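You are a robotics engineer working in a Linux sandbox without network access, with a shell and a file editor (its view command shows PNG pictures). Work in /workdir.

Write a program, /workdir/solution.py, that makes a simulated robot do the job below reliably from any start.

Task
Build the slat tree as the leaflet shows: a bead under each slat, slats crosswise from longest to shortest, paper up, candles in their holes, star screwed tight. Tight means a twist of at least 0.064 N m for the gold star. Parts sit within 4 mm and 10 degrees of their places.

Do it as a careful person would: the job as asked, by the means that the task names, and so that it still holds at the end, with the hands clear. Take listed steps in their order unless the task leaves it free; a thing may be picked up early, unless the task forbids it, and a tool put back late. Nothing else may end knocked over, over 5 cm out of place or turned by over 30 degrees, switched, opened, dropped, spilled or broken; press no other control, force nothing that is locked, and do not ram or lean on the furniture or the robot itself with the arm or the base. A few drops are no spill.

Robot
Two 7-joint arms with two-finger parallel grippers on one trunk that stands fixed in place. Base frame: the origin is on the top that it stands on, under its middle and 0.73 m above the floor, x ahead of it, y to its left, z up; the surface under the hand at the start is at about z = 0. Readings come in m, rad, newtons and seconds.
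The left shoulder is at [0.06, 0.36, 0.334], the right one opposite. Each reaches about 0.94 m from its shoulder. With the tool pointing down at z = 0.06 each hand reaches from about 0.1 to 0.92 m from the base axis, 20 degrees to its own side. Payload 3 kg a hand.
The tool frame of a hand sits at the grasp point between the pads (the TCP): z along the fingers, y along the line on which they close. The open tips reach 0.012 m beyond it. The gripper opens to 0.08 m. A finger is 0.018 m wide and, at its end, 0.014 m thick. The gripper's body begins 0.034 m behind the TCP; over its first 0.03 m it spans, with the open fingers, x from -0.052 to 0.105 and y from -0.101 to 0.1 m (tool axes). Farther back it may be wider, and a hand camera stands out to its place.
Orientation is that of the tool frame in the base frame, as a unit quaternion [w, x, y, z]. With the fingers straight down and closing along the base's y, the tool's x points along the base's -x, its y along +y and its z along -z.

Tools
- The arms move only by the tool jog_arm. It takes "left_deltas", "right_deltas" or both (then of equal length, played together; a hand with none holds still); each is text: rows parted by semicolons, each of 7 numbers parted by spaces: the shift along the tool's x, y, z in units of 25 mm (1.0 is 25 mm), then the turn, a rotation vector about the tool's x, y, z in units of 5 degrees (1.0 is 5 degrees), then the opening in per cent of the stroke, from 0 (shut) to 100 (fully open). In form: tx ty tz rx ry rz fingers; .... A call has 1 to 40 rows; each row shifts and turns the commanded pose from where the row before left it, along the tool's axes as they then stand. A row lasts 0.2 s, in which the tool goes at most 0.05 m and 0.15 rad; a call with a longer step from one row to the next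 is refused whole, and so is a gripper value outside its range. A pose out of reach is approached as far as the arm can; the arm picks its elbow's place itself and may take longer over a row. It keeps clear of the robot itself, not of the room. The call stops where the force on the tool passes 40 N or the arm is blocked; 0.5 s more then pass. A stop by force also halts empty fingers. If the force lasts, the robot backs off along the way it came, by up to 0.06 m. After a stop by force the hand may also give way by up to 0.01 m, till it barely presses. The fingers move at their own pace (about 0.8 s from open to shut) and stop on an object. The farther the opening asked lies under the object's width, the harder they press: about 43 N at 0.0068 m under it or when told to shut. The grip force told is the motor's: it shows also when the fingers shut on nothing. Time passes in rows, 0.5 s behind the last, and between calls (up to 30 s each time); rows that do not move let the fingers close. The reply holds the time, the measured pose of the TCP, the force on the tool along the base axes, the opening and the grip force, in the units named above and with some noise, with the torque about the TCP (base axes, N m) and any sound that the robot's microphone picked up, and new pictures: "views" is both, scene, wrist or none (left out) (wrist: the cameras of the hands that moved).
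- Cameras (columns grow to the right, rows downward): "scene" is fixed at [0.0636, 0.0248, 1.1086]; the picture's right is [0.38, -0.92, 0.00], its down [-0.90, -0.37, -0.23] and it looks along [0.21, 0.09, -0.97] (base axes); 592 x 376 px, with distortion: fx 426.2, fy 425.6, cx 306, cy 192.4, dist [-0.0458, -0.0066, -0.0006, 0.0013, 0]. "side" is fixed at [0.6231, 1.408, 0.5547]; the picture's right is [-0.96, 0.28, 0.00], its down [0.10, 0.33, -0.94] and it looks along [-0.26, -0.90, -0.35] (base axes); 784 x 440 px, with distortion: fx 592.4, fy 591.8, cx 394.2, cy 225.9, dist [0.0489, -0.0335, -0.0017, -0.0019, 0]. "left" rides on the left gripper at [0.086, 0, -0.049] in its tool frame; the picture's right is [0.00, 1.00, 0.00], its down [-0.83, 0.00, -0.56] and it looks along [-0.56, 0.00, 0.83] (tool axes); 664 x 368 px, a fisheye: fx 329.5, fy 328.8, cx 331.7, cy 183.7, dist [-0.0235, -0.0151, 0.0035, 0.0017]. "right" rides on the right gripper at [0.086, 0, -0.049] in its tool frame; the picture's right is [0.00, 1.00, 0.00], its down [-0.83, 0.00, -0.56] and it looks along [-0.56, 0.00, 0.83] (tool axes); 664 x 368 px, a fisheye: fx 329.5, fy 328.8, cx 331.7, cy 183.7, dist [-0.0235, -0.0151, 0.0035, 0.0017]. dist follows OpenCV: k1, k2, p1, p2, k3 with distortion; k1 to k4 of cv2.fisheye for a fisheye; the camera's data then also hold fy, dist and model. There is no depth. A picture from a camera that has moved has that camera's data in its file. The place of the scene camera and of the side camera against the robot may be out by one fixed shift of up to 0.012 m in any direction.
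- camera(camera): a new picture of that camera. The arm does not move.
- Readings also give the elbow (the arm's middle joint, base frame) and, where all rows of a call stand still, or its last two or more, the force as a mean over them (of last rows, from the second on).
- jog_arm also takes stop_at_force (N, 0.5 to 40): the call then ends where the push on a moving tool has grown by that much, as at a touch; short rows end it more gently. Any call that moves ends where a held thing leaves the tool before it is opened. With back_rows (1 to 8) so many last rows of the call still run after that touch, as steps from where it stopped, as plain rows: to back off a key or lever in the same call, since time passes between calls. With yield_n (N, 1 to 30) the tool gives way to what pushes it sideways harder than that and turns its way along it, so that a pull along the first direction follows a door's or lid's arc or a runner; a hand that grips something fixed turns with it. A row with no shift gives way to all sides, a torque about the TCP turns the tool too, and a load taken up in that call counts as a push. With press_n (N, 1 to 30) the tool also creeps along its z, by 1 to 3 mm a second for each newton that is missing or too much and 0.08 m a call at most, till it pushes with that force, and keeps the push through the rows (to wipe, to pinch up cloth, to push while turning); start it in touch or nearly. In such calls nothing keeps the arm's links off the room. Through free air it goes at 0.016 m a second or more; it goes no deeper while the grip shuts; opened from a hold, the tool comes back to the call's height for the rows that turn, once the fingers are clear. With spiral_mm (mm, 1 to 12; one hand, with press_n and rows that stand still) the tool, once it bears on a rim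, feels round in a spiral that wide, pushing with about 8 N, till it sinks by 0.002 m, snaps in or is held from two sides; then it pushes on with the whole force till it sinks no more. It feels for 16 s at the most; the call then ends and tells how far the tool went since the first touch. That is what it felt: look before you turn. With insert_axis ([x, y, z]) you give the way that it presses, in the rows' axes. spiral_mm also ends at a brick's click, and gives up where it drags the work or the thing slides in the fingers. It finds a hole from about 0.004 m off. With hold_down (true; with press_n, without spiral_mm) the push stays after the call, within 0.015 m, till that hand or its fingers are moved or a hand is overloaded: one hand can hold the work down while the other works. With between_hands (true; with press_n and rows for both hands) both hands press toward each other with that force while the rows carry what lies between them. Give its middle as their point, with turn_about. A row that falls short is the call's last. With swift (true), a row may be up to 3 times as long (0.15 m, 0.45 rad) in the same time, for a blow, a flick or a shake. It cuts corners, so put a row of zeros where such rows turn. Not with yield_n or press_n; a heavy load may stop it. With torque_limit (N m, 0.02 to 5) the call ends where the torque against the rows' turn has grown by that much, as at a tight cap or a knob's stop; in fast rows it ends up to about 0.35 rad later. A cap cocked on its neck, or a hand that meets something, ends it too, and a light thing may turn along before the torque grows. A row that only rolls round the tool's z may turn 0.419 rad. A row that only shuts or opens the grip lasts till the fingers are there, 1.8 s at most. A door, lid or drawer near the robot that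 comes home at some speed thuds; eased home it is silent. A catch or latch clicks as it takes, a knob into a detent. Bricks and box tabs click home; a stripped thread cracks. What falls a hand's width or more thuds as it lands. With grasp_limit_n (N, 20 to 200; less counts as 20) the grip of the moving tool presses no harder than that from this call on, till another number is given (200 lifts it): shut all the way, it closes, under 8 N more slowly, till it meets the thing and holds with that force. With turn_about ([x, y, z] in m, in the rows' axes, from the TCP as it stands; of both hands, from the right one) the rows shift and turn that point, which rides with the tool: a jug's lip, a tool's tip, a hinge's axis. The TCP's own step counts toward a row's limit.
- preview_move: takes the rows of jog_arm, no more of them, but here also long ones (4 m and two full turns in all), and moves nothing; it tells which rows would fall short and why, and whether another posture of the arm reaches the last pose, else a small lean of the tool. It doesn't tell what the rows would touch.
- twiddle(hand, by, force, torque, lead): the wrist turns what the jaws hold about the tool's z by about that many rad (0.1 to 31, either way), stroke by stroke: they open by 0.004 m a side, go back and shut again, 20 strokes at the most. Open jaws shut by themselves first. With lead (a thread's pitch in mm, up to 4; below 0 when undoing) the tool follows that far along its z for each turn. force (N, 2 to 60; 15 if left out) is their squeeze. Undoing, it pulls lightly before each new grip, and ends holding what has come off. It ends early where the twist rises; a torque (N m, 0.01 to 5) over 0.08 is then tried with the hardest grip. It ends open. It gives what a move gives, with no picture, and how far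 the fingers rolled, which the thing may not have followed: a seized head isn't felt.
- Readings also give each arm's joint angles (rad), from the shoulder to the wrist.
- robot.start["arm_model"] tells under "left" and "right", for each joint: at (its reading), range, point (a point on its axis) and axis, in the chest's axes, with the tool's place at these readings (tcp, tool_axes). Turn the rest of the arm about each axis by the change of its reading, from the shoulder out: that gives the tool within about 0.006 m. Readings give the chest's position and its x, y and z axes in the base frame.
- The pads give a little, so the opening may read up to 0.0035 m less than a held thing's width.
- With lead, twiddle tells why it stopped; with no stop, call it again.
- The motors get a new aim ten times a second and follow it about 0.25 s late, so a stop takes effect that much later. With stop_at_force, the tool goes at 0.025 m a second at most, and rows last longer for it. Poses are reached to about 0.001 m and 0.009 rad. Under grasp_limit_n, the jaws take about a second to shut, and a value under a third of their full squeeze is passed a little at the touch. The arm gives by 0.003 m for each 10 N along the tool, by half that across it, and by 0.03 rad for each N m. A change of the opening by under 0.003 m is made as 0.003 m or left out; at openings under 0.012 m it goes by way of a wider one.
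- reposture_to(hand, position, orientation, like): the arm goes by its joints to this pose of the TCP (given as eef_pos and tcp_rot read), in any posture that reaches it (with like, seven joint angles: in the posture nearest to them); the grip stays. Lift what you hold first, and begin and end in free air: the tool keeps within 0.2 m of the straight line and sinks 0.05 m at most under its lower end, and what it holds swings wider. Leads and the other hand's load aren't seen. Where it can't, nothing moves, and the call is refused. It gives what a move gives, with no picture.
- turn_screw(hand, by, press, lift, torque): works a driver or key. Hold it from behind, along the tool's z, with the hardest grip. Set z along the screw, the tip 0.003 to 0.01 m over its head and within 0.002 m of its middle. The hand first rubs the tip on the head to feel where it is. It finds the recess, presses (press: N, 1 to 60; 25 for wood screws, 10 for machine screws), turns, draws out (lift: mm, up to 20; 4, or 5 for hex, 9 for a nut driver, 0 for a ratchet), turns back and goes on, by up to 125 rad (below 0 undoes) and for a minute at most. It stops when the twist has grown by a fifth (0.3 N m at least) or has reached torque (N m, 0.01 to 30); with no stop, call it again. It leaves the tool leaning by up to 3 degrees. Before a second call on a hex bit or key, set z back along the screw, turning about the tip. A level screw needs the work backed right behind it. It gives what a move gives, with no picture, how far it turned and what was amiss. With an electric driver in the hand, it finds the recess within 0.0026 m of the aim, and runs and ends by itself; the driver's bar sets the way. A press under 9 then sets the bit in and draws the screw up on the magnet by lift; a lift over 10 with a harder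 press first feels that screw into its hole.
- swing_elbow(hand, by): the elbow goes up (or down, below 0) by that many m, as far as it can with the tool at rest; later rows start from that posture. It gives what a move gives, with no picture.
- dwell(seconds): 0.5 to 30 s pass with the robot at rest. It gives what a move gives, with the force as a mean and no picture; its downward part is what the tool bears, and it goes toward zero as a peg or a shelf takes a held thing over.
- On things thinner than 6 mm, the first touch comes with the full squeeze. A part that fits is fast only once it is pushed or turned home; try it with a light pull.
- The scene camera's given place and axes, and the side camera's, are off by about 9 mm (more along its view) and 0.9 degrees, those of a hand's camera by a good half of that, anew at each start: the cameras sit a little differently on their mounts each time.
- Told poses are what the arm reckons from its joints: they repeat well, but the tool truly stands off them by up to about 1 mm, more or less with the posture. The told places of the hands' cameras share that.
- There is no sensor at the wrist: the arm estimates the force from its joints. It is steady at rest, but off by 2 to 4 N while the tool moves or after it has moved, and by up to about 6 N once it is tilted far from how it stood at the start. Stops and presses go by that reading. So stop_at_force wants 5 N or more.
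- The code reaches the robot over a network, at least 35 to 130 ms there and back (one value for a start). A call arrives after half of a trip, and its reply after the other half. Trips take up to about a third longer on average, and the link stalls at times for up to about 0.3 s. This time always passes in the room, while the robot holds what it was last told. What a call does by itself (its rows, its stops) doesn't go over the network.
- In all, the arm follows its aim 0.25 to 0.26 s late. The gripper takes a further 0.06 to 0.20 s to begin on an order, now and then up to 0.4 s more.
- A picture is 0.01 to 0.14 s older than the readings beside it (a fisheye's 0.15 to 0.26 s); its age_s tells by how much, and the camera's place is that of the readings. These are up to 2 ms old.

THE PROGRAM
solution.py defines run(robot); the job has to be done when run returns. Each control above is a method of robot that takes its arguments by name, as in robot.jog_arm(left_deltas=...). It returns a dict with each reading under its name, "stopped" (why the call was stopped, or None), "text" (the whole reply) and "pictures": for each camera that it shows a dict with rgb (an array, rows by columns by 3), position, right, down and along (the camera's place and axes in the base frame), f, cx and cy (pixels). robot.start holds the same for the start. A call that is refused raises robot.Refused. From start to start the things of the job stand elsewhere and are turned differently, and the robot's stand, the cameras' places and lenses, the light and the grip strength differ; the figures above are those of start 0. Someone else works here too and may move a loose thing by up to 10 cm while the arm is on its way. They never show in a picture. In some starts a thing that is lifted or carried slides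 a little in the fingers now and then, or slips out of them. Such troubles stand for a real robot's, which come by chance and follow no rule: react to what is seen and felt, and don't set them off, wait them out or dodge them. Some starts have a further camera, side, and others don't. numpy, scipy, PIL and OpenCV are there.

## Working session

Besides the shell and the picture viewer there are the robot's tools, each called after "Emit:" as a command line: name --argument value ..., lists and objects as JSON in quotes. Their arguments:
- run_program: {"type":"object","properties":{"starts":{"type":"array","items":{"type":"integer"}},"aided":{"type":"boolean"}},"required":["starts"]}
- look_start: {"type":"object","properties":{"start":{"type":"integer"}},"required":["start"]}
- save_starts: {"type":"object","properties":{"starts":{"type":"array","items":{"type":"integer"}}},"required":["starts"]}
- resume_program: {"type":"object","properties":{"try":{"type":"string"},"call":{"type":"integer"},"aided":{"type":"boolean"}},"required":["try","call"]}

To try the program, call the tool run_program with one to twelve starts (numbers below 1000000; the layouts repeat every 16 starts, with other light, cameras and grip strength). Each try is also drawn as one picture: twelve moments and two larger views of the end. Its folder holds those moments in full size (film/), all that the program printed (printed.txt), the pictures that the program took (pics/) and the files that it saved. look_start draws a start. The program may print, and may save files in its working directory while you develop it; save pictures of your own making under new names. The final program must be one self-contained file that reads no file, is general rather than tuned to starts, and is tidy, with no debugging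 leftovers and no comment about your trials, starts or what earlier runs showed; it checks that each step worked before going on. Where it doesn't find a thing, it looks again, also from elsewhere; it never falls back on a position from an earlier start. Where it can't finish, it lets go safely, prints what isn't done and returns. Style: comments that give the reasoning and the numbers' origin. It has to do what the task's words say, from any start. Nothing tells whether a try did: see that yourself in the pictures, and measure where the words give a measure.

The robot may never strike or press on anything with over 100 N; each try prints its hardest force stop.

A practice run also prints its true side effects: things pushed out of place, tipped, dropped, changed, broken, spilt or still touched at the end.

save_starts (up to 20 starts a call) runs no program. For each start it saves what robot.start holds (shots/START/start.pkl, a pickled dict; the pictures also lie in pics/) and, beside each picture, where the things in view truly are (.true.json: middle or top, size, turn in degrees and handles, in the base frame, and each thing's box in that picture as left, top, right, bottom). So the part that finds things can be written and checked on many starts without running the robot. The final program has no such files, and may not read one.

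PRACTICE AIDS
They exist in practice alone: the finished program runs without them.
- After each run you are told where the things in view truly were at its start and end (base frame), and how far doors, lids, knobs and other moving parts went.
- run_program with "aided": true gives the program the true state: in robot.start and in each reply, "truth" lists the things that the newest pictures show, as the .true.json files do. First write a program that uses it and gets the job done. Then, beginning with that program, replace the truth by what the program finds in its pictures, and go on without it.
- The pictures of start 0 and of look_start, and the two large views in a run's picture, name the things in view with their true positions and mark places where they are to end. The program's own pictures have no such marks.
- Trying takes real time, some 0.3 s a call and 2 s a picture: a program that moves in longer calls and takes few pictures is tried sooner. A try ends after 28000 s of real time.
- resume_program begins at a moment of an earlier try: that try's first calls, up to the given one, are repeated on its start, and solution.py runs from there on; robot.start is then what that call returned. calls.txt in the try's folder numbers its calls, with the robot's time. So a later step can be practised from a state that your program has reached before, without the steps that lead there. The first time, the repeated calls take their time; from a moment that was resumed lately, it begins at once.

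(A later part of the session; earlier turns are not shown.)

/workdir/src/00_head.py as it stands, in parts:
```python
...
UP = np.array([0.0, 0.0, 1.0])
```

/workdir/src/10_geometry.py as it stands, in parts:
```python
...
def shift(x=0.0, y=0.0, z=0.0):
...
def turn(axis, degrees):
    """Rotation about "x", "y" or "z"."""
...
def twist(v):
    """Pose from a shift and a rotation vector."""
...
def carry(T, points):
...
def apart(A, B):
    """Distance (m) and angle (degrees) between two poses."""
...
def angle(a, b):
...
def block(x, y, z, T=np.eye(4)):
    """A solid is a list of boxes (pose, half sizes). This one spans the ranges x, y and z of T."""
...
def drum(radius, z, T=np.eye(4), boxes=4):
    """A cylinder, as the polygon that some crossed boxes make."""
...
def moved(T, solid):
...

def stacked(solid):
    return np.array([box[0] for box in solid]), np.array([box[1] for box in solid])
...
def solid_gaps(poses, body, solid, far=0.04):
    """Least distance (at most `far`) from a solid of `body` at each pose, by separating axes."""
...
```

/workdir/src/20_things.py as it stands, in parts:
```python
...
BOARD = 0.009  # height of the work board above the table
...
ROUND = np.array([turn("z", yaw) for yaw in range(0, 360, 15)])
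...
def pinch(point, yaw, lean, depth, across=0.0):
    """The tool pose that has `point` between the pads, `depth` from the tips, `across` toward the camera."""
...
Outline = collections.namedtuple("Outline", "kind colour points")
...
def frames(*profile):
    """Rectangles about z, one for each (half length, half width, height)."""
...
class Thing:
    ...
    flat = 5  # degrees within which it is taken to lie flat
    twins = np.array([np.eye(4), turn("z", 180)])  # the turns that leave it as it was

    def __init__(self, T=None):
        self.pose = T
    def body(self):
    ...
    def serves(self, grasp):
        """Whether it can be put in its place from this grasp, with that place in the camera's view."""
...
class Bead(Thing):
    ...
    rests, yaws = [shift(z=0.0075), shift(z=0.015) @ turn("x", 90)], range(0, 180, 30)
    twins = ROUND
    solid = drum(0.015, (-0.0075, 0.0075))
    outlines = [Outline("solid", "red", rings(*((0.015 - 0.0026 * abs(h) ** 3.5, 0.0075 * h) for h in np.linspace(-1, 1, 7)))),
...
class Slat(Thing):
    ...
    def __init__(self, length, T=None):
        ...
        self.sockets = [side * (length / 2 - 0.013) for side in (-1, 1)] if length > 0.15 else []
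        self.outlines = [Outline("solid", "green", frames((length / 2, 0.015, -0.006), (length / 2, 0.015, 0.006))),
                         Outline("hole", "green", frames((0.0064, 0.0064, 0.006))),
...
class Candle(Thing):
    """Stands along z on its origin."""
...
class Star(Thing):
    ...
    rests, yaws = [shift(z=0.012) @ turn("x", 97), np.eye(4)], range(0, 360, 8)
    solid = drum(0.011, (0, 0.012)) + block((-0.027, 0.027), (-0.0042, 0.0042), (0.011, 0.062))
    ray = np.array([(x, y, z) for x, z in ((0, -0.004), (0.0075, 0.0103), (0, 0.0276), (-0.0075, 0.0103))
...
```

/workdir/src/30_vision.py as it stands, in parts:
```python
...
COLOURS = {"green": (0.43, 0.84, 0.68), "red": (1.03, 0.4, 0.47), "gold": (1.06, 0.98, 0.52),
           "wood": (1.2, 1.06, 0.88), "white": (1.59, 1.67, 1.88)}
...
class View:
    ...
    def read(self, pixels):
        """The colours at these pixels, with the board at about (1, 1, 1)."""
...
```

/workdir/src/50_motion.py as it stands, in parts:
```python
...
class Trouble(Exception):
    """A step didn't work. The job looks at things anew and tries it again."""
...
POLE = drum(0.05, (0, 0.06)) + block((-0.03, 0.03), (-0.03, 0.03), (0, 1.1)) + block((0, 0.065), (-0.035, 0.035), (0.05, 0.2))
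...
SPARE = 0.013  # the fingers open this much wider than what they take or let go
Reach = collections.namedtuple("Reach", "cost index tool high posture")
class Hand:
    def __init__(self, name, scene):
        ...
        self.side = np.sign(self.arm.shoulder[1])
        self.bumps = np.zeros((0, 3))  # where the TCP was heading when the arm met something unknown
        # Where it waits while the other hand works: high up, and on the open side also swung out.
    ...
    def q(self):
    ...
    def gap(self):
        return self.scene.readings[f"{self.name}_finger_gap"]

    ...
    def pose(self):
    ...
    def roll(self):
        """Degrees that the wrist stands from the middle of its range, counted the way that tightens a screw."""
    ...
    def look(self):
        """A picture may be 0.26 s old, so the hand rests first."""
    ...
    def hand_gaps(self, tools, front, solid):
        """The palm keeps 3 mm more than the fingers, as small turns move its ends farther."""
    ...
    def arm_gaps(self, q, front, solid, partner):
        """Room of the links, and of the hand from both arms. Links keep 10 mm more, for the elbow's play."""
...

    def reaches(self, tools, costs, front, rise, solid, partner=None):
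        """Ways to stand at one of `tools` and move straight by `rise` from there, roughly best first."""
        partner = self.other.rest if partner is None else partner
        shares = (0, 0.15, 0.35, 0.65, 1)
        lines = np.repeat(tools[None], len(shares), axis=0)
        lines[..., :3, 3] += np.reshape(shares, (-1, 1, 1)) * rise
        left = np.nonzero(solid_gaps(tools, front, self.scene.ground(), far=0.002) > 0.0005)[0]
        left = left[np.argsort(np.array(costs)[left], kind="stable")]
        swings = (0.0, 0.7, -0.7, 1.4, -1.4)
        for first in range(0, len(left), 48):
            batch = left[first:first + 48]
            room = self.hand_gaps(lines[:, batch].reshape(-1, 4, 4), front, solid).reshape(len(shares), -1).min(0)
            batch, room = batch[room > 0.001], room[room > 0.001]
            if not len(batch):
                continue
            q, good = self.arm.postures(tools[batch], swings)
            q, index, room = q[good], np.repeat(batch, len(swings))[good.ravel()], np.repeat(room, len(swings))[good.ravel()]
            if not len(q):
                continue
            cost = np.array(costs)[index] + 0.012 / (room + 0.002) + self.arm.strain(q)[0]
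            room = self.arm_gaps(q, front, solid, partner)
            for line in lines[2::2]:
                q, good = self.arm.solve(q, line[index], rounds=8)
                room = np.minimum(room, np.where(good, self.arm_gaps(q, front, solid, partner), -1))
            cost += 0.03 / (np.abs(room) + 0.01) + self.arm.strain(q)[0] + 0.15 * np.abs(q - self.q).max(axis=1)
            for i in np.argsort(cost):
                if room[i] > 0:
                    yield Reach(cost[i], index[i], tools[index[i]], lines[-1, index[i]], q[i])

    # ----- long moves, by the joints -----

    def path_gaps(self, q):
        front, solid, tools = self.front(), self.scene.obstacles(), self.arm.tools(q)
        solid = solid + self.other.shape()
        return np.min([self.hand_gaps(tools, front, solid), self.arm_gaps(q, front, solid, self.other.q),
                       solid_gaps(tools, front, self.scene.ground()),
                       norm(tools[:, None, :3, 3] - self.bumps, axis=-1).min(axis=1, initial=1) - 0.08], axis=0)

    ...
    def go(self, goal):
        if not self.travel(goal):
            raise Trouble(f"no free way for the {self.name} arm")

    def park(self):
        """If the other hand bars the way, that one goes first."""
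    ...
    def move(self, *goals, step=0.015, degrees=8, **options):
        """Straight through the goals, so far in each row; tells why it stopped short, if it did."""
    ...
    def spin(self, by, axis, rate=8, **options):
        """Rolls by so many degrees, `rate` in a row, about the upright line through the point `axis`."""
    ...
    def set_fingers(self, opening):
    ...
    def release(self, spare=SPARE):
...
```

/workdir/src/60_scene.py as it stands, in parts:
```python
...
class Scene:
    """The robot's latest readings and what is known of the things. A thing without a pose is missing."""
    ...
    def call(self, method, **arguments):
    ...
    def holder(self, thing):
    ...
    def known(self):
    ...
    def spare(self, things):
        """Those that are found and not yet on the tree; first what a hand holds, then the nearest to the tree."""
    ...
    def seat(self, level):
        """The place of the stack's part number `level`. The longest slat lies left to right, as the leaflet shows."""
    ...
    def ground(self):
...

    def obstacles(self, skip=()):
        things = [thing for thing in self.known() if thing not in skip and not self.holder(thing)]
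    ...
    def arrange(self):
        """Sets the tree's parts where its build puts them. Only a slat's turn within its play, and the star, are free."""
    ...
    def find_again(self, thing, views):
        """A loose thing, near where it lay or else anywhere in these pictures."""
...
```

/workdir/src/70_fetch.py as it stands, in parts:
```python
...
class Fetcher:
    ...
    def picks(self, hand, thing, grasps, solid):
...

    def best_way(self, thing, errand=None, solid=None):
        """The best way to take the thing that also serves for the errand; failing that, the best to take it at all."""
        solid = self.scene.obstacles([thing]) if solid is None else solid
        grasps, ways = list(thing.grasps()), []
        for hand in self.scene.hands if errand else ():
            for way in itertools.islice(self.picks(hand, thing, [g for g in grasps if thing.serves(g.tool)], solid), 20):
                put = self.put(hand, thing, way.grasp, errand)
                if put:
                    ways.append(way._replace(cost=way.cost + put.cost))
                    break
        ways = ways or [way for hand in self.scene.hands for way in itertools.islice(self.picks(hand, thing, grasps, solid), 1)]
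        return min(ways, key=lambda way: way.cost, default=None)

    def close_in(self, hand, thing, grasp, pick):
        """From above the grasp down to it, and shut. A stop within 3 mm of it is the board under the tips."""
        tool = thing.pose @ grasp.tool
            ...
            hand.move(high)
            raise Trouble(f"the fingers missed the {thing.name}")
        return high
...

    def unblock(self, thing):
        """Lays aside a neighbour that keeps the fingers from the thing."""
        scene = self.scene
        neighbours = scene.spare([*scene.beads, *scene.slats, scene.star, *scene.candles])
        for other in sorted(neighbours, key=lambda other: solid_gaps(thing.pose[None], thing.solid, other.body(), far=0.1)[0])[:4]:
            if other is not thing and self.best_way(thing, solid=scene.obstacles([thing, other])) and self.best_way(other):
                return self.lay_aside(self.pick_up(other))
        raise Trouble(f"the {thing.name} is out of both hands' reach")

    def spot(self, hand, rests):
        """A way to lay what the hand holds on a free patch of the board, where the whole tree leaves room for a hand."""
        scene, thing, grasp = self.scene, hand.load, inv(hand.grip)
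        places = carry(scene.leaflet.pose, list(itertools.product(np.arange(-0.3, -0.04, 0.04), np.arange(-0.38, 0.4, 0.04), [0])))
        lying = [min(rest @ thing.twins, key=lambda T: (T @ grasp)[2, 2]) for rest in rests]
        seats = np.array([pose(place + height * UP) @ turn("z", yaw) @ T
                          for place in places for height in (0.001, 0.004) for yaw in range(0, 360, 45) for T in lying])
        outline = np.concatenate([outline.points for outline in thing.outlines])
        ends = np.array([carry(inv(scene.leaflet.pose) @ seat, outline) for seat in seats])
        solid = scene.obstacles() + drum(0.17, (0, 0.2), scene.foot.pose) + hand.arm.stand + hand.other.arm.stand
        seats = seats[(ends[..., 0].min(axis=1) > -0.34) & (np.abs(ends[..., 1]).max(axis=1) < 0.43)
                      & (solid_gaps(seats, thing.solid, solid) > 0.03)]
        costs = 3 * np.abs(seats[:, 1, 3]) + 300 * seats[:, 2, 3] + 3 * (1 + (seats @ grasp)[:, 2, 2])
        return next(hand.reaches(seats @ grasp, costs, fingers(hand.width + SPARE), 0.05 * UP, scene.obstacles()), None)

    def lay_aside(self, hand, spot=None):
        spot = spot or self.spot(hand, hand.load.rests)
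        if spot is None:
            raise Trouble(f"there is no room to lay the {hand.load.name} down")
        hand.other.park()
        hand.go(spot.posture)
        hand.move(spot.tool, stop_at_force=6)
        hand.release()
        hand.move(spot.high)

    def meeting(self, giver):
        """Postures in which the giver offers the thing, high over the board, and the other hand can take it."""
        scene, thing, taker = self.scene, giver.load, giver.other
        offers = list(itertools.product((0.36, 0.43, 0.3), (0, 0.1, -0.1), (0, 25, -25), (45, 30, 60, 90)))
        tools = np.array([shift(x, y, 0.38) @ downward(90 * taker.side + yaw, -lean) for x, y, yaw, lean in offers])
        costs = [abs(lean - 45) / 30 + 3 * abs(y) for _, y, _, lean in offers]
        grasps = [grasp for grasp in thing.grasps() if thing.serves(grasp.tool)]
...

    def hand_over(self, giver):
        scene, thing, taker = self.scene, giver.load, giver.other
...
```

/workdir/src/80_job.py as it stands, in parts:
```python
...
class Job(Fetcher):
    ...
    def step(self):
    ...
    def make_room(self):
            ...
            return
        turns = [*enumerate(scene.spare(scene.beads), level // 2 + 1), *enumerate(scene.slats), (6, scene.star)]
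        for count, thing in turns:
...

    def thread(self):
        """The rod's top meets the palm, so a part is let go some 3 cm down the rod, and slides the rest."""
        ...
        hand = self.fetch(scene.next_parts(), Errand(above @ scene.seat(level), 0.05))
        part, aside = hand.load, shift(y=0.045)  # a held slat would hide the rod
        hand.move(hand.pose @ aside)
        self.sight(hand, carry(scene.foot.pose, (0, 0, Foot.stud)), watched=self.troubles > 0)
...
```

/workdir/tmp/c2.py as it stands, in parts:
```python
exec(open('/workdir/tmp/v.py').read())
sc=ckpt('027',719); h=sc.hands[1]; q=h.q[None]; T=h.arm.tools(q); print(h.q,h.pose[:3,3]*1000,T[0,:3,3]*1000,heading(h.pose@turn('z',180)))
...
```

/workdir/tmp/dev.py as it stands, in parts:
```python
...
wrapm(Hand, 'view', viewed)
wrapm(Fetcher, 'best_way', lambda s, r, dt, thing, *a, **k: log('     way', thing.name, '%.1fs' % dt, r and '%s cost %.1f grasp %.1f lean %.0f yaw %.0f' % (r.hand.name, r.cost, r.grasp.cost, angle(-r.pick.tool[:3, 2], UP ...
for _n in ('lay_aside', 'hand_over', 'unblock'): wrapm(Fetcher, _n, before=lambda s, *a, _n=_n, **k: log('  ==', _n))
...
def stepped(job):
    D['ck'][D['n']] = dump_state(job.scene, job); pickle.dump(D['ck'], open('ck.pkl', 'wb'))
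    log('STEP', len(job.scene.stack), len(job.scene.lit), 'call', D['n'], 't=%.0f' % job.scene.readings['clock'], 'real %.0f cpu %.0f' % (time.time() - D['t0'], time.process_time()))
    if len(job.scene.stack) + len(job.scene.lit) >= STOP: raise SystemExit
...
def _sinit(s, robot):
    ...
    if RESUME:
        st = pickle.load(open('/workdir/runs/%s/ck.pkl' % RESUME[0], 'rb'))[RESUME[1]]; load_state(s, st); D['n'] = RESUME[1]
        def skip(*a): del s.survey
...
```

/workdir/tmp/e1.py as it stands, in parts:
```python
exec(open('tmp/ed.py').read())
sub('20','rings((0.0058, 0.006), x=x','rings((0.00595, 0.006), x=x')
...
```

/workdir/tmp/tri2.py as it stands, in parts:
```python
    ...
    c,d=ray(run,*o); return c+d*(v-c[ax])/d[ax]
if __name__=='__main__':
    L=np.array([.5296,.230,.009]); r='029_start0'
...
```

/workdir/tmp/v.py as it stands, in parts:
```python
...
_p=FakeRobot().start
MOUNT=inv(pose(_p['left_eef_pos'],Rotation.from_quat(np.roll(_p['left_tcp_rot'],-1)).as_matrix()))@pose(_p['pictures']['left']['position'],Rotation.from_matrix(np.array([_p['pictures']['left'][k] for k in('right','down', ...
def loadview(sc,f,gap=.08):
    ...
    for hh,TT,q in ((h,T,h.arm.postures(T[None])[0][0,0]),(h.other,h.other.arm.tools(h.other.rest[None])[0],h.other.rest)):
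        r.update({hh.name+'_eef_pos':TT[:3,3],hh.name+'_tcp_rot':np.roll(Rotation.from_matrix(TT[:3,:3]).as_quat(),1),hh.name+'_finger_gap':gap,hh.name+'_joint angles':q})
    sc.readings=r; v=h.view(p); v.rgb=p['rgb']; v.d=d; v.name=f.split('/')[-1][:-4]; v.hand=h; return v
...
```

```bash
cd /workdir
for d in runs/030_start*; do echo $d $(grep -E "surveyed|TROUBLE|END|Error" $d/log.txt | tr -s ' '); done
cat > tmp/layouts.py <<'E'
exec(open('/workdir/tmp/v.py').read())
import os
def layout(l):
    """scene after the first survey"""
    s={3:51,8:136,9:153,10:170,11:187,12:204,13:221,14:238,15:255}.get(l); run='030_start%d'%s if s else {0:'028_start0',1:'028_start17'}.get(l)
    sc=Scene(FakeRobot(l))
    if run:
        ck=pickle.load(open('/workdir/runs/%s/ck.pkl'%run,'rb')); load_state(sc,ck[min(ck)])
    else:
        for t,p in zip([sc.leaflet]+sc.everything,pickle.load(open('/workdir/tmp/S%d.pkl'%(17*l),'rb'))): t.pose=p
    sc.readings=dict(sc.readings)
    for h in sc.hands: place(h,h.rest)
    return sc
def place(h,q):
    T=h.arm.tools(q[None])[0]; h.scene.readings.update({h.name+'_eef_pos':T[:3,3],h.name+'_tcp_rot':np.roll(Rotation.from_matrix(T[:3,:3]).as_quat(),1),h.name+'_joint angles':q})
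def topview(sc,name='',extra=()):
    im=np.full((330,520,3),255,np.uint8); L=inv(sc.leaflet.pose); px=lambda P:np.int32(np.c_[260-500*P[:,1],110-500*P[:,0]]*16)
    C=np.array(list(itertools.product((-1,1),repeat=3)))
    for solid,col in [(sc.ground()[:1],(200,200,200)),(POLE+sc.hands[0].arm.stand+sc.hands[1].arm.stand,(90,90,90))]+[(t.body(),tuple(int(130*c) for c in COLOURS[t.colour][::-1]) if t.colour!='white' else (200,100,0)) for t in sc.known()]+list(extra):
        for T,h in solid: cv2.polylines(im,[cv2.convexHull(px(carry(L@T,C*h)))],True,col,1,cv2.LINE_AA,4)
    cv2.putText(im,name,(5,20),0,.6,(0,0,0)); return im
E
cat > tmp/t.py <<'E'
exec(open('/workdir/tmp/layouts.py').read())
ims=[]
for l in range(16):
    sc=layout(l); B,S,C=truethings(l); e=[]
    for t in sc.beads+sc.slats:
        if t.pose is None: e.append(99); continue
        e.append(min(norm(t.place-x.place) for x in (B if isinstance(t,Bead) else S))*1000)
    print(l,sc.leaflet.place*1000,'max err %.1f'%max(e),'star',sc.star.place*1000,'%.0f'%angle(sc.star.pose[:3,2],UP))
    ims.append(cv2.resize(topview(sc,str(l)),None,fx=.9,fy=.9,interpolation=cv2.INTER_AREA))
sheet(ims,4)
E
python tmp/t.py
```

```text
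runs/030_start136 surveyed 248s missing [] 0 0 END real 248 cpu 44 calls 49
runs/030_start153 surveyed 270s missing [] 0 0 END real 270 cpu 56 calls 59
runs/030_start170 surveyed 277s missing [] 0 0 END real 277 cpu 52 calls 61
runs/030_start187 surveyed 250s missing [] 0 0 END real 250 cpu 42 calls 60
runs/030_start204 surveyed 279s missing [] 0 0 END real 279 cpu 52 calls 60
runs/030_start221 surveyed 278s missing [] 0 0 END real 278 cpu 60 calls 60
runs/030_start238 surveyed 288s missing [] 0 0 END real 288 cpu 52 calls 60
runs/030_start255 surveyed 255s missing [] 0 0 END real 255 cpu 46 calls 60
runs/030_start51 surveyed 273s missing [] 0 0 END real 273 cpu 47 calls 60
0 [529.08 229.46   9.  ] max err 2.4 star [ 510.82 -124.63   21.24] 97
1 [529.46 280.34   9.01] max err 2.4 star [ 482.56 -152.49   19.2 ] 95
2 [529.86 179.53   9.  ] max err 2.1 star [ 246.86 -260.83   18.32] 102
3 [528.88 -20.59   9.  ] max err 1.6 star [235.24 -65.39  20.99] 97
4 [529.4  230.34   9.  ] max err 1.5 star [227.22 -88.01  20.39] 97
5 [527.55 180.29   9.01] max err 3.2 star [380.61  54.34  21.85] 93
6 [478.6  230.99   9.  ] max err 1.4 star [473.15 -50.94  21.16] 97
7 [529.57 278.15   9.  ] max err 2.5 star [326.33 132.46  21.15] 99
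8 [478.41 279.66   9.  ] max err 1.5 star [149.84 137.55  23.69] 107
9 [529.49 280.6    9.03] max err 3.4 star [173.56  -2.96  14.57] 92
10 [478.86 230.61   9.03] max err 1.6 star [315.84 120.12  21.98] 97
11 [528.5  280.94   8.97] max err 1.5 star [169.45  28.11  15.11] 90
12 [528.6  179.21   8.98] max err 2.4 star [ 346.46 -218.6    21.46] 97
13 [528.28 181.21   8.99] max err 2.8 star [ 192.01 -124.47   22.05] 97
14 [527.86 130.51   8.99] max err 2.1 star [ 452.35 -351.82   11.5 ] 87
15 [527.14 128.94   8.97] max err 2.9 star [ 203.27 -285.49   22.47] 97
```

View /workdir/tmp/a.png

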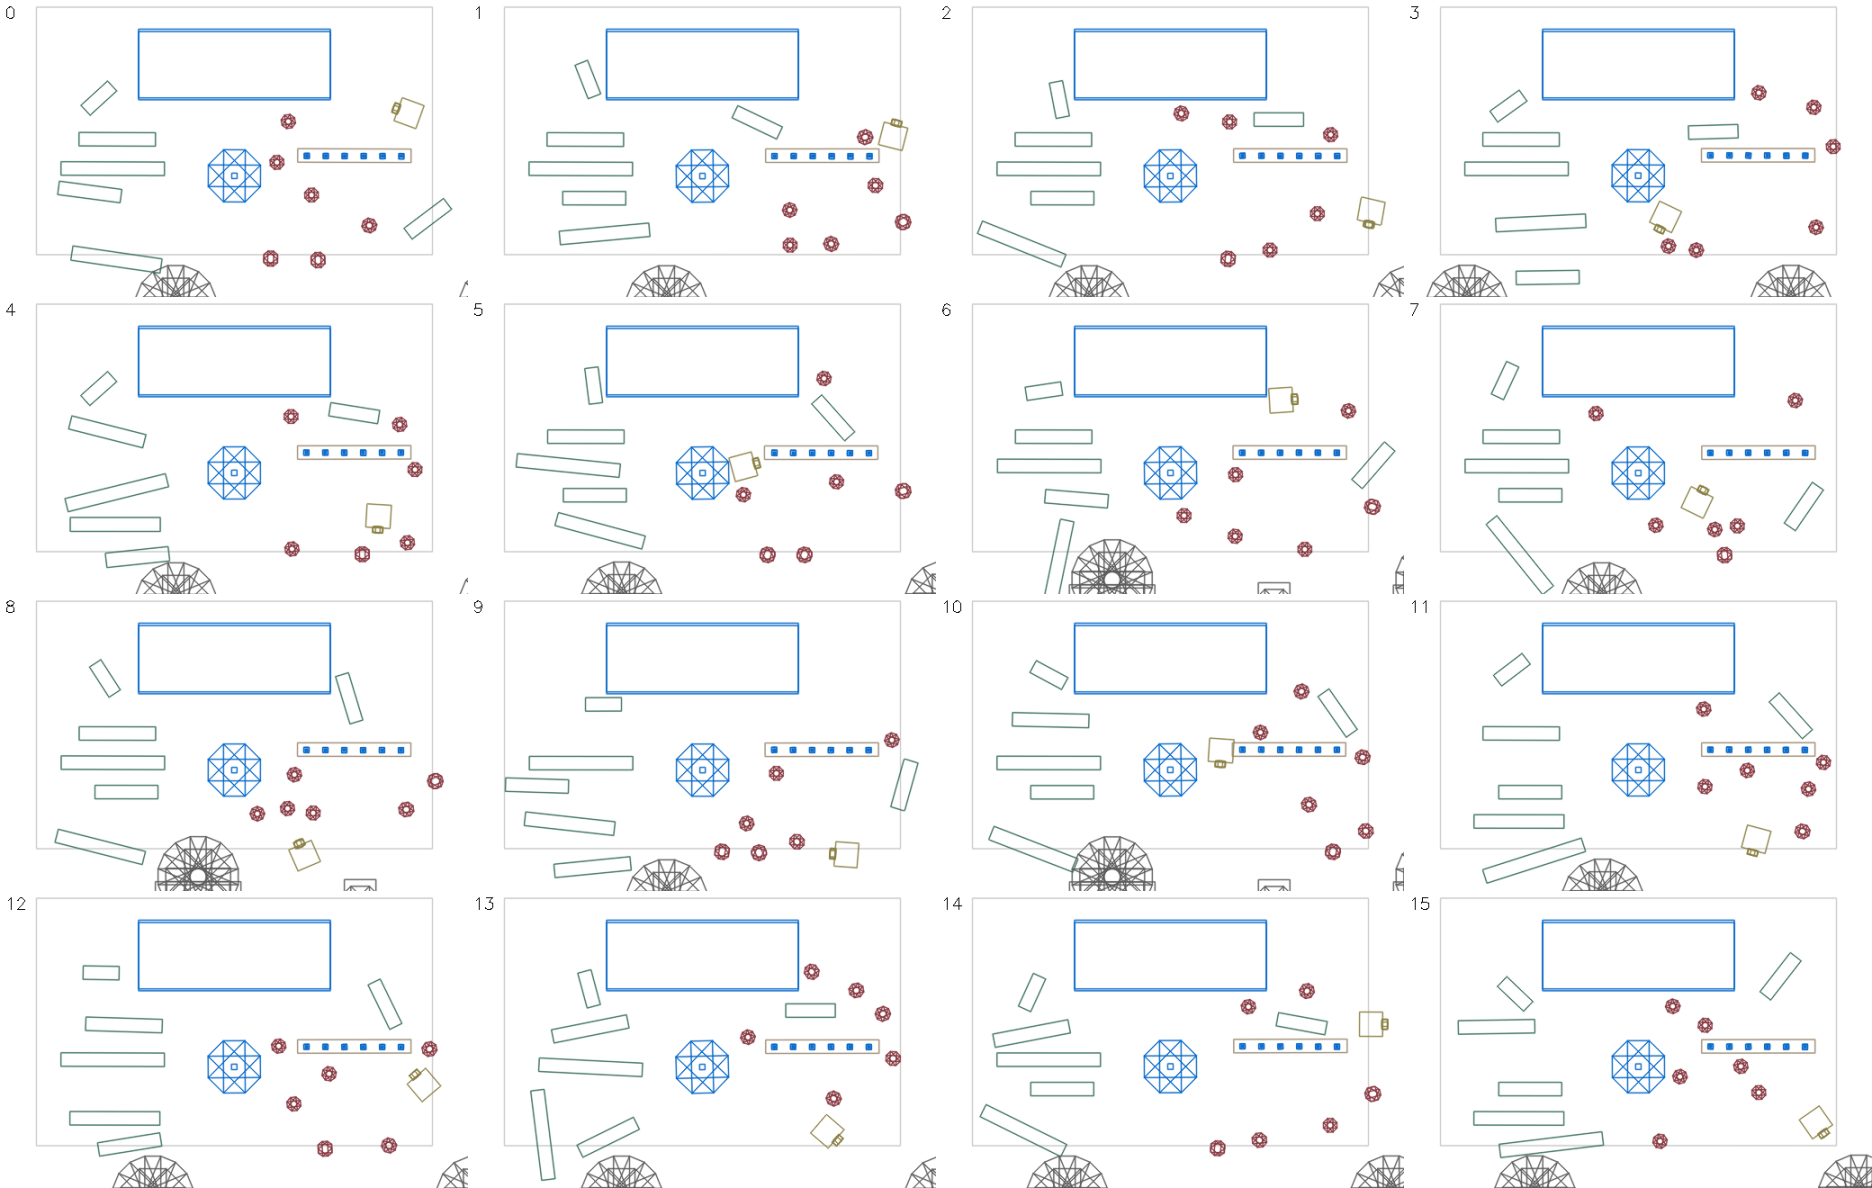

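```bash
cd /workdir && cat > tmp/kin.py <<'E'
# kinematic dry run of the job with perfect vision:  kin.py [-v] layouts...
exec(open('/workdir/tmp/layouts.py').read())
import types,traceback
VERB='-v' in sys.argv; OUT=[]
def say(*a):
    OUT.append(' '.join(map(str,a)))
    if VERB: print(*a,flush=True)
class Kin:
    class Refused(Exception): pass
    def __init__(s,sc): s.sc=sc; s.t=0; s.start=sc.robot.start; s.last=None
    def check(s,h,q,what):
        sc=s.sc; T=h.arm.tools(q); skip=[t for t in sc.known() if solid_gaps(T,fingers(0),t.body()).min()<.002 or t is s.last]
        solid=sc.obstacles(skip)+moved(h.other.pose,PALM)
        g=[solid_gaps(T,PALM,sc.obstacles()+sc.ground()+h.arm.stand+moved(h.other.pose,PALM)).min(),h.arm_gaps(q,fingers(h.gap),solid,h.other.q).min()+.01,solid_gaps(T,fingers(h.gap),solid).min()]
        if h.load: g.append(solid_gaps(T,moved(h.grip,h.load.solid),sc.obstacles([sc.foot,sc.rack]+sc.stack*(not isinstance(h.load,(Slat,Bead))))).min()+.002)
        if min(g)<0: say('   HIT',what,h.name,np.array(g)*1000,T[-1,:3,3])
    def reposture_to(s,hand,position,orientation,like):
        h=s.sc.hands[hand=='right']; q=np.array(like); s.t+=.8+1.4*np.abs(q-h.q).max(); place(h,q); return s.ret()
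    def jog_arm(s,views=None,**k):
        for h in s.sc.hands:
            rows=k.get(h.name+'_deltas')
            if not rows: continue
            rows=np.array([r.split() for r in rows.split(';')],float); T=h.pose; q=h.q[None]; Q=[]
            if len(rows)>40: say('   ROWS',len(rows))
            for r in rows:
                if norm(r[3:6])*np.radians(5)>(.419 if norm(r[[0,1,2,3,4]])<1e-4 else .15) or norm(r[:3])>2: say('   LONGROW',r); break
            for r in rows:
                T=T@twist(np.r_[r[:3]*.025,np.radians(r[3:6]*5)]); q,ok=h.arm.solve(q,T[None],rounds=6); Q.append(q[0])
            if not ok[0]: say('   SHORT',h.name,apart(h.arm.tools(q)[0],T),q)
            s.check(h,np.array(Q),'jog'); place(h,q[0]); s.t+=.55+.2*len(rows); s.sc.readings[h.name+'_finger_gap']=max(rows[-1,6]*.0008,s.w if h.load or s.taking else 0)
        return s.ret()
    def dwell(s,seconds): s.t+=seconds+.3; return s.ret()
    def ret(s): s.sc.readings['stopped']=None; return s.sc.readings
Kin.w=0; Kin.taking=False
def wrapm(cls,name,f):
    g=getattr(cls,name); setattr(cls,name,lambda s,*a,**k:f(g,s,*a,**k))
def take(g,h,thing,grasp):
    r=h.scene.robot; r.w=grasp.width-.001; r.taking=True; r.last=thing; x=g(h,thing,grasp); r.taking=False
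    say('  take',thing.name,h.name[0],'lean %.0f'%angle(-h.pose[:3,2],UP),'cost %.1f'%grasp.cost); return x
wrapm(Hand,'take',take)
Hand.look=lambda h:(h.scene.call('dwell',seconds=1),types.SimpleNamespace(blockers=[],camera=h.camera))[1]
Scene.find_again=lambda *a:None; Scene.find_held=lambda *a:True; Scene.confirm=lambda *a,**k:True
Scene.fit_tree=lambda s,*a,**k:s.arrange()
def fit(*a,**k): pass
def noted(name):
    def f(g,s,*a,**k):
        t=time.time(); say('  ==',name,*[getattr(x,'load',x).name for x in a if isinstance(x,(Hand,Thing))]); return g(s,*a,**k)
    return f
for n in ('hand_over','drag'): wrapm(Fetcher,n,noted(n))
def lay(g,s,h,*a,**k):
    t=h.load; g(s,h,*a,**k); low=min(carry(t.pose,o.points)[:,2].min() for o in t.outlines); t.pose=shift(z=BOARD-low)@t.pose; say('  == laid',t.name,(t.place-s.scene.leaflet.place)*1000)
wrapm(Fetcher,'lay_aside',lay)
def watch(g,s,*a,**k):
    r=g(s,*a,**k)
    if not r: say('   NOWATCH')
    return r
wrapm(Job,'watch',watch)
if '-w' in sys.argv: wrapm(Job,'sight',lambda g,s,h,t,watched:g(s,h,t,True))
if os.path.exists('/workdir/tmp/kinx.py'): exec(open('/workdir/tmp/kinx.py').read())
def dry(l,sc=None):
    del OUT[:]; sc=sc or layout(l); sc.robot=Kin(sc); job=Job(sc); t0=time.process_time()
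    try:
        while job.undone():
            say('STEP',len(sc.stack),len(sc.lit),'cpu %.0f'%(time.process_time()-t0)); job.step()
        for h in sc.hands: h.park()
    except Trouble as e: say('  TROUBLE at',len(sc.stack),len(sc.lit),e); pickle.dump(dump_state(sc),open('/workdir/tmp/stuck%d.pkl'%l,'wb'))
    except Exception: say('  CRASH',traceback.format_exc()[-700:])
    print(l,'t=%.0f cpu=%.0f'%(sc.robot.t,time.process_time()-t0),'|'.join(' '.join(x.split()) for x in OUT if not x.startswith('STEP') and not (x.startswith('  take') and float(x.split()[-1])<4)),flush=True)
def stuck(l):
    sc=Scene(FakeRobot(l)); load_state(sc,pickle.load(open('/workdir/tmp/stuck%d.pkl'%l,'rb'))); return sc
if __name__=='__main__' and sys.argv[0].endswith('kin.py'):
    for l in [int(a) for a in sys.argv[1:] if a[0]!='-']: dry(l)
E
cat > tmp/kinx.py <<'E'
def add_star(s):
    h=s.set_star_on(); s.tight=True; h.spin(90-h.roll,s.scene.star.place); h.release(); h.move(shift(z=.05)@h.pose)
Job.add_star=add_star
E
cat > tmp/kall.sh <<'E'
#!/bin/bash
cd /workdir; export OMP_NUM_THREADS=1 OPENBLAS_NUM_THREADS=1
o=""; L=""; for a in "$@"; do case $a in -*) o="$o $a";; *) L="$L $a";; esac; done
echo ${L:-$(seq 0 15)} | tr ' ' '\n' | xargs -P2 -n1 python tmp/kin.py $o | sort -n
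E
chmod +x tmp/kall.sh
python - <<'E'
exec(open('tmp/ed.py').read())
sub('10','''def stacked(solid):''','''def grown(solid, by):
    return [(frame, half + by) for frame, half in solid]


def stacked(solid):''')
sub('20','''    twins = np.array([np.eye(4), turn("z", 180)])  # the turns that leave it as it was
''','''    twins = np.array([np.eye(4), turn("z", 180)])  # the turns that leave it as it was
    backs = []  # where a finger can press on it as it lies: points inside it, and how far below its top they are
''')
sub('20','''    twins = ROUND
    solid = drum(0.015, (-0.0075, 0.0075))''','''    twins, backs = ROUND, [((0, 0, 0), 0.0075)]
    solid = drum(0.015, (-0.0075, 0.0075))''')
sub('20','''        self.outlines = [Outline("solid", "green", frames((length''','''        self.backs = [((share * (length / 2 - 0.015), 0, 0), 0.006) for share in (0, 0.5, -0.5, 1, -1)]
        self.outlines = [Outline("solid", "green", frames((length''')
sub('20','''    solid = drum(0.011, (0, 0.012)) + block(''','''    backs = [((0, 0, 0.034), 0.0042)]
    solid = drum(0.011, (0, 0.012)) + block(''')
between('70','    def unblock(self, thing):','    def lay_aside(','''    def unblock(self, thing):
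        """Lays aside a neighbour that keeps the fingers from the thing; failing that, slides the thing out."""
        scene = self.scene
        neighbours = scene.spare([*scene.beads, *scene.slats, scene.star])
        for other in sorted(neighbours, key=lambda other: solid_gaps(thing.pose[None], thing.solid, other.body(), far=0.1)[0])[:4]:
            if other is not thing and self.best_way(thing, solid=scene.obstacles([thing, other])) and self.best_way(other):
                return self.lay_aside(self.pick_up(other))
        self.drag(thing)

    def slides(self, thing):
        """Level shifts, the shortest first, that bring the thing clear of its neighbours to where it can be taken."""
        scene, start = self.scene, thing.pose
        solid = scene.obstacles([thing])
        for length, yaw in itertools.product((0.04, 0.07, 0.1, 0.14), range(0, 360, 30)):
            slide = carry(turn("z", yaw), (length, 0, 0))
            line = np.array([pose(share * slide) @ start for share in np.linspace(0, 1, 9)])
            gaps = [solid_gaps(line, thing.solid, others, far=0.004) for others in (solid + scene.stands(), scene.ground())]
            if all(gap.min() > gap[0] - 0.001 for gap in gaps):
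                thing.pose = line[-1]
                way = self.best_way(thing, solid=grown(solid, 0.005))
                thing.pose = start
                if way:
                    yield slide

    def drag(self, thing):
        """Shut fingers need less room than open ones, and the pads hold better on the thing than it does on the board."""
        scene, solid = self.scene, self.scene.obstacles([thing])
        touches = list(itertools.product(thing.backs, range(0, 360, 15), (0, 15, -15, 30)))
        tools = np.array([pinch(carry(thing.pose, point) + depth * UP, yaw, lean, 0, -0.009 * np.sign(lean))
                          for (point, depth), yaw, lean in touches]).reshape(-1, 4, 4)
        costs = np.array([abs(lean) / 15 + 30 * abs(point[0]) for (point, _), _, lean in touches])
        ways = [(hand, press) for hand in scene.hands
                for press in itertools.islice(hand.reaches(tools, costs, fingers(0), 0.05 * UP, solid), 12)]
        for slide in self.slides(thing) if ways else ():
            for hand, press in sorted(ways, key=lambda way: way[1].cost):
                if all(next(hand.reaches(tool[None], [0], fingers(0), slide, solid), None) for tool in (press.tool, press.high)):
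                    hand.other.park()
                    hand.set_fingers(0.0)
                    hand.go(press.posture)
                    planned = thing.pose
                    scene.find_again(thing, [hand.look()])
                    if norm(thing.place - planned[:3, 3]) < 0.005:
                        hand.move(shift(z=-0.004) @ press.tool, stop_at_force=6)
                        pressed = shift(z=-0.002) @ hand.pose  # about 7 N, by the arm's give
                        hand.move(pressed, pose(slide) @ pressed, step=0.008)
                        thing.pose = pose(slide) @ thing.pose
                        hand.move(shift(z=0.052) @ hand.pose)
                        scene.find_again(thing, [hand.look()])
                    return
        raise Trouble(f"the {thing.name} is out of both hands' reach")

    def spot(self, hand, rests):
        """A way to lay what the hand holds on a free patch of the board, where the whole tree leaves room for a hand."""
        scene, thing, grasp = self.scene, hand.load, inv(hand.grip)
        places = carry(scene.leaflet.pose, list(itertools.product(np.arange(-0.31, 0.1, 0.03), np.arange(-0.39, 0.4, 0.03), [0])))
        lying = [min(rest @ thing.twins, key=lambda T: (T @ grasp)[2, 2]) for rest in rests]
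        turned = np.array([turn("z", yaw) @ T for yaw in range(0, 360, 45) for T in lying])
        seats = np.concatenate([pose(place) @ turned for place in places])
        corners = np.concatenate([outline.points[::6 if len(outline.points) > 8 else 1] for outline in thing.outlines])
        ends = (inv(scene.leaflet.pose) @ seats)[:, :2] @ np.c_[corners, np.ones(len(corners))].T
        seats = seats[(ends[:, 0].min(axis=1) > -0.335) & (np.abs(ends[:, 1]).max(axis=1) < 0.43)]
        solid = scene.obstacles() + scene.coming(thing)
        room = solid_gaps(seats, thing.solid, solid + scene.stands(), far=0.06)
        seats, costs = seats[room > 0.015], 0.25 / room[room > 0.015]
        tools = np.concatenate([shift(z=height) @ seats @ grasp for height in (0.001, 0.004)])
        costs = np.r_[costs, costs + 2] + 3 * np.abs(tools[:, 1, 3]) + 3 * tools[:, 2, 2]
        return next(hand.reaches(tools, costs, fingers(hand.width + SPARE), 0.05 * UP, solid), None)

''')
sub('60','''    def obstacles(self, skip=()):''','''    def stands(self):
        return [box for hand in self.hands for box in hand.arm.stand]

    def coming(self, thing):
        """What will be on the tree by the time a loose thing's turn comes, with 6 mm to spare."""
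        count = 6 if thing not in (*self.slats, *self.beads) else self.slats.index(thing) if thing in self.slats else \\
            len(self.stack) // 2 + len(self.stack) % 2 + self.spare(self.beads).index(thing)
        seats = [(slat, self.seat(2 * i + 1)) for i, slat in enumerate(self.slats[:count])]
        candles = [moved(seat @ shift(x), Candle.solid) for slat, seat in seats for x in slat.sockets if thing is self.star]
        return grown(sum([moved(seat, slat.solid) for slat, seat in seats] + candles, []), 0.006)

    def obstacles(self, skip=()):''')
between('80','''        turns = [*enumerate(scene.spare''','    def thread(self):','''        for thing in scene.spare([*scene.beads, *scene.slats[level // 2 + 1:], scene.star]):
            if norm(thing.place - scene.foot.place) < 0.25:
                tree = scene.coming(thing)
                lifted = np.array([shift(z=z) @ thing.pose for z in np.arange(0, 0.08, 0.01)])
                if solid_gaps(lifted, thing.solid, tree).min() < 0 or not self.best_way(thing, solid=scene.obstacles([thing]) + tree):
                    self.lay_aside(self.pick_up(thing))

''')
E
time tmp/kall.sh 0 1 5 10
```

```text
0 t=164 cpu=24 TROUBLE at 6 0 no free way for the left arm
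1 t=640 cpu=82 == drag 110 mm slat|== laid 110 mm slat [ 49.98 -330. 5.99]|SHORT left (np.float64(0.0055888567532605335), np.float64(0.5612345988720128)) [[-0. -0.9 0.34 3.02 0.31 1.01 1.62]]|SHORT left (np.float64(0.005499463426939432), np.float64(0.5523378263393052)) [[-0.01 -0.9 0.34 3.02 0.32 1.01 1.62]]|SHORT left (np.float64(0.00870685945697342), np.float64(0.8701498104770307)) [[ 0.1 -0.88 0.22 3.02 0.2 0.99 1.71]]|SHORT left (np.float64(0.00865904054852704), np.float64(0.8654325469700238)) [[ 0.1 -0.88 0.22 3.02 0.2 0.99 1.71]]|== drag bead|== drag 80 mm slat|== hand_over star
5 t=597 cpu=61 == laid star [ -10.26 -359.99 12.27]|== drag 80 mm slat|== hand_over star
10 t=193 cpu=69 == laid star [-249.98 -180.02 12.25]|== hand_over bead|TROUBLE at 6 0 the hands can't pass the bead between them
real	2m32.820s
user	3m56.631s
sys	0m1.770s
```

```bash
cd /workdir && sed -i "s/say('   SHORT',h.name,apart(h.arm.tools(q)\[0\],T),q)/say('   SHORT',h.name,'%.0fmm'%(1000*apart(h.arm.tools(q)[0],T)[0]),sys._getframe(3).f_code.co_name,T[:3,3])/" tmp/kin.py && cat > tmp/t.py <<'E'
exec(open('/workdir/tmp/kin.py').read())
for l in (0,10):
    sc=stuck(l); L,R=sc.hands; job=Job(sc)
    for h in sc.hands: print(h.name,h.pose[:3,3],h.pose[:3,2],h.q,h.load and (h.load.name,h.grip[:3,2]),h.path_gaps(np.array([h.q,h.rest])))
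    b=sc.spare(sc.beads)[0]; print(b.place,b.pose[:3,2])
    if l==0:
        above=shift(z=max(BOARD + 0.18 - sc.seat(6)[2, 3], 0.003)); w=job.best_way(b,Errand(above@sc.seat(6),.05)); print(w.hand.name,w.cost,w.pick.posture,w.pick.high[:3,3],w.pick.tool[:3,2],w.hand.path_gaps(w.pick.posture[None]))
    else:
        h=sc.holder(b); print(job.spot(h,b.rests[:1]))
sheet([topview(stuck(l)) for l in (0,10)],2)
E
python tmp/t.py
```

```text
left [0.31 0.24 0.25] [ 0.  0. -1.] [ 0.13 -0.82  0.37  2.98  0.33  0.97  1.77] None [0.02 0.04]
right [ 0.4  -0.33  0.4 ] [ 0. -0. -1.] [ 0.09 -0.69  0.    2.53  0.    1.3   0.09] None [0.01 0.01]
[0.18 0.15 0.01] [-0.58 -0.02  0.82]
left 15.944983712748943 [ 1.94  0.12 -0.18  3.   -1.33  0.86 -0.1 ] [0.12 0.15 0.06] [ 0.77  0.01 -0.64] [0.01]
left [ 0.12 -0.14  0.08] [-0.19  0.18 -0.97] [ 0.92  0.45  0.48  2.23 -0.08  0.72 -1.82] ('bead', array([-0.77, -0.  , -0.64])) [0.   0.04]
right [ 0.4  -0.33  0.4 ] [ 0. -0. -1.] [ 0.09 -0.69 -0.    2.53 -0.    1.3   0.09] None [0.04 0.04]
[ 0.13 -0.14  0.07] [-0.63 -0.04  0.78]
None
```

```bash
cd /workdir && python - <<'E'
exec(open('tmp/ed.py').read())
between('50','    def reaches(self','    # ----- long moves','''    def reaches(self, tools, costs, front, rise, solid, partner=None):
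        """Ways to stand at one of `tools` and move straight by `rise` from there, roughly best first."""
        partner = self.other.rest if partner is None else partner
        costs, shares, swings = np.array(costs), (0, 0.15, 0.35, 0.65, 1), (0.0, 0.7, -0.7, 1.4, -1.4)
        lines = np.repeat(tools[None], len(shares), axis=0)
        lines[..., :3, 3] += np.reshape(shares, (-1, 1, 1)) * rise
        left = np.nonzero(solid_gaps(tools, front, self.scene.ground(), far=0.002) > 0.0005)[0]
        left, found = left[np.argsort(costs[left], kind="stable")], []
        for first in range(0, len(left), 48):
            batch = left[first:first + 48]
            while found and found[0].cost < costs[batch[0]] + 6:  # an easy way costs about 3 more than its tool pose
                yield found.pop(0)
            room = self.hand_gaps(lines[:, batch].reshape(-1, 4, 4), front, solid).reshape(len(shares), -1).min(0)
            batch, room = batch[room > 0.001], room[room > 0.001]
            if not len(batch):
                continue
            q, good = self.arm.postures(tools[batch], swings)
            q, index, room = q[good], np.repeat(batch, len(swings))[good.ravel()], np.repeat(room, len(swings))[good.ravel()]
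            if not len(q):
                continue
            cost = costs[index] + 0.012 / (room + 0.002) + self.arm.strain(q)[0]
            room = self.arm_gaps(q, front, solid, partner)
            for line in lines[2::2]:
                q, good = self.arm.solve(q, line[index], rounds=8)
                room = np.minimum(room, np.where(good, self.arm_gaps(q, front, solid, partner), -1))
            cost += 0.03 / (np.abs(room) + 0.01) + self.arm.strain(q)[0] + 0.15 * np.abs(q - self.q).max(axis=1)
            cost += 4 * (np.abs(q[:, None] - self.failures).max(axis=-1) < 0.3).sum(axis=1)
            found += [Reach(cost[i], index[i], tools[index[i]], lines[-1, index[i]], q[i]) for i in np.nonzero(room > 0)[0]]
            found.sort(key=lambda reach: reach.cost)
        yield from found

    def failed(self, posture, text):
        """The trouble to raise. Other postures are then preferred, so that the next try goes differently."""
        self.failures = np.r_[self.failures, [posture]]
        return Trouble(text)

''')
sub('50','''        self.bumps = np.zeros''','''        self.failures = np.zeros((0, 7))  # postures from which a step went wrong
        self.bumps = np.zeros''')
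sub('50','''            raise Trouble(f"no free way for the {self.name} arm")''','''            raise self.failed(goal, f"no free way for the {self.name} arm")''')
sub('70','''            raise Trouble(f"the fingers missed the {thing.name}")''','''            raise hand.failed(pick.posture, f"the fingers missed the {thing.name}")''')
between('70','    def best_way(','    def close_in(','''    def best_way(self, thing, errand=None, solid=None):
        """The best way to take the thing. One that doesn't serve for the errand means a second grip, and costs more."""
        solid = self.scene.obstacles([thing]) if solid is None else solid
        grasps, ways = list(thing.grasps()), []
        for hand in self.scene.hands if errand else ():
            for way in itertools.islice(self.picks(hand, thing, [g for g in grasps if thing.serves(g.tool)], solid), 20):
                put = self.put(hand, thing, way.grasp, errand)
                if put:
                    ways.append(way._replace(cost=way.cost + put.cost))
                    break
        for hand in self.scene.hands if all(way.cost > 12 for way in ways) else ():
            ways += [way._replace(cost=way.cost + 10) for way in itertools.islice(self.picks(hand, thing, grasps, solid), 1)]
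        return min(ways, key=lambda way: way.cost, default=None)

''')
between('70','    def spot(','    def lay_aside(','''    def spot(self, hand, rests):
        """A way to lay what the hand holds on a free patch of the board, where the tree will leave room for a hand.

        If the hand can't lean enough to lay it flat, it is set on an edge, from which it tips flat.
        """
        scene, thing, grasp = self.scene, hand.load, inv(hand.grip)
        points = np.concatenate([outline.points for outline in thing.outlines])
        solid, tools, costs = scene.obstacles() + scene.coming(thing), [], []
        places = np.array(list(itertools.product(np.arange(-0.31, 0.1, 0.03), np.arange(-0.39, 0.4, 0.03), [0])))
        for rest, yaw in itertools.product(rests, range(0, 360, 45)):
            lying = turn("z", yaw) @ min(rest @ thing.twins, key=lambda T: (T @ grasp)[2, 2])
            ends = places[:, None] + carry(lying, points)
            inside = (ends[..., 0].min(axis=1) > -0.335) & (np.abs(ends[..., 1]).max(axis=1) < 0.43)
            spots = np.array([scene.leaflet.pose @ pose(place) for place in places[inside]])
            room = solid_gaps(spots @ lying, thing.solid, solid + scene.stands(), far=0.06)
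            for tip in (0, 15, -15, 30, -30):
                tool = lying @ grasp @ turn("y", tip)
                rise = 0.001 - carry(tool @ hand.grip, points)[:, 2].min()
                drop = rise + (tool @ hand.grip - lying)[2, 3]
                if drop < 0.012 and (tip == 0 or tool[2, 2] < (lying @ grasp)[2, 2]):
                    tools.append(spots[room > 0.015] @ shift(z=rise) @ tool)
                    costs.append(0.25 / room[room > 0.015] + 3 * np.abs(tools[-1][:, 1, 3]) + 600 * drop)
        return next(hand.reaches(np.concatenate(tools), np.concatenate(costs), fingers(hand.width + SPARE), 0.05 * UP, solid), None)

''')
sub('80','''        part, aside = hand.load, shift(y=0.045)  # a held slat would hide the rod
''','''        part, inward = hand.load, carry(inv(hand.pose), hand.arm.shoulder)
        aside = shift(y=np.copysign(0.045, -inward[1]))  # a held slat would hide the rod
''')
E
time tmp/kall.sh
```

```text
0 t=582 cpu=72 == laid bead [-248.19 -213.21 12.68]|== hand_over star
1 t=644 cpu=87 == drag 110 mm slat|== laid 110 mm slat [ 49.98 -330.01 6.02]|== drag bead|== drag 80 mm slat|== hand_over star
2 t=595 cpu=94 == drag 110 mm slat|== hand_over star
3 t=47 cpu=22 == laid star [-279.86 -210.19 12.29]|== drag 110 mm slat|TROUBLE at 1 0 the 110 mm slat is out of both hands' reach
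4 t=201 cpu=30 == drag 140 mm slat|TROUBLE at 7 0 the 140 mm slat is out of both hands' reach
5 t=595 cpu=65 == laid star [ -10.25 -360. 12.28]|== drag 80 mm slat|== hand_over star
6 t=177 cpu=40 take 200 mm slat l lean 36 cost 5.7|TROUBLE at 6 0 no free way for the right arm
7 t=600 cpu=73 == laid star [ 79.55 -360.1 12.29]|== hand_over star
8 t=492 cpu=66 == laid bead [-219.85 -270.13 7.51]|== drag star|== laid star [ 20.2 -359.99 12.29]|== drag 80 mm slat|== laid candle [-279.85 -270.15 0. ]|== laid candle [-279.85 -270.15 0. ]|== laid candle [-279.85 -270.15 0. ]|TROUBLE at 12 2 the candle can't be brought to its place
9 t=582 cpu=68 == drag star|== hand_over star
10 t=602 cpu=90 == laid star [-249.98 -180.03 12.25]|== laid bead [-276.63 -298.1 12.67]|== hand_over star
11 t=577 cpu=63 == drag star|== hand_over star
12 t=595 cpu=71 == hand_over star
13 t=104 cpu=8 == drag bead|TROUBLE at 4 0 the bead is out of both hands' reach
14 t=284 cpu=43 == drag 110 mm slat|TROUBLE at 10 0 no free way for the left arm
15 t=517 cpu=63 == hand_over star|TROUBLE at 12 6 the hands can't pass the star between them
real	8m27.945s
user	15m48.628s
sys	0m12.667s
```

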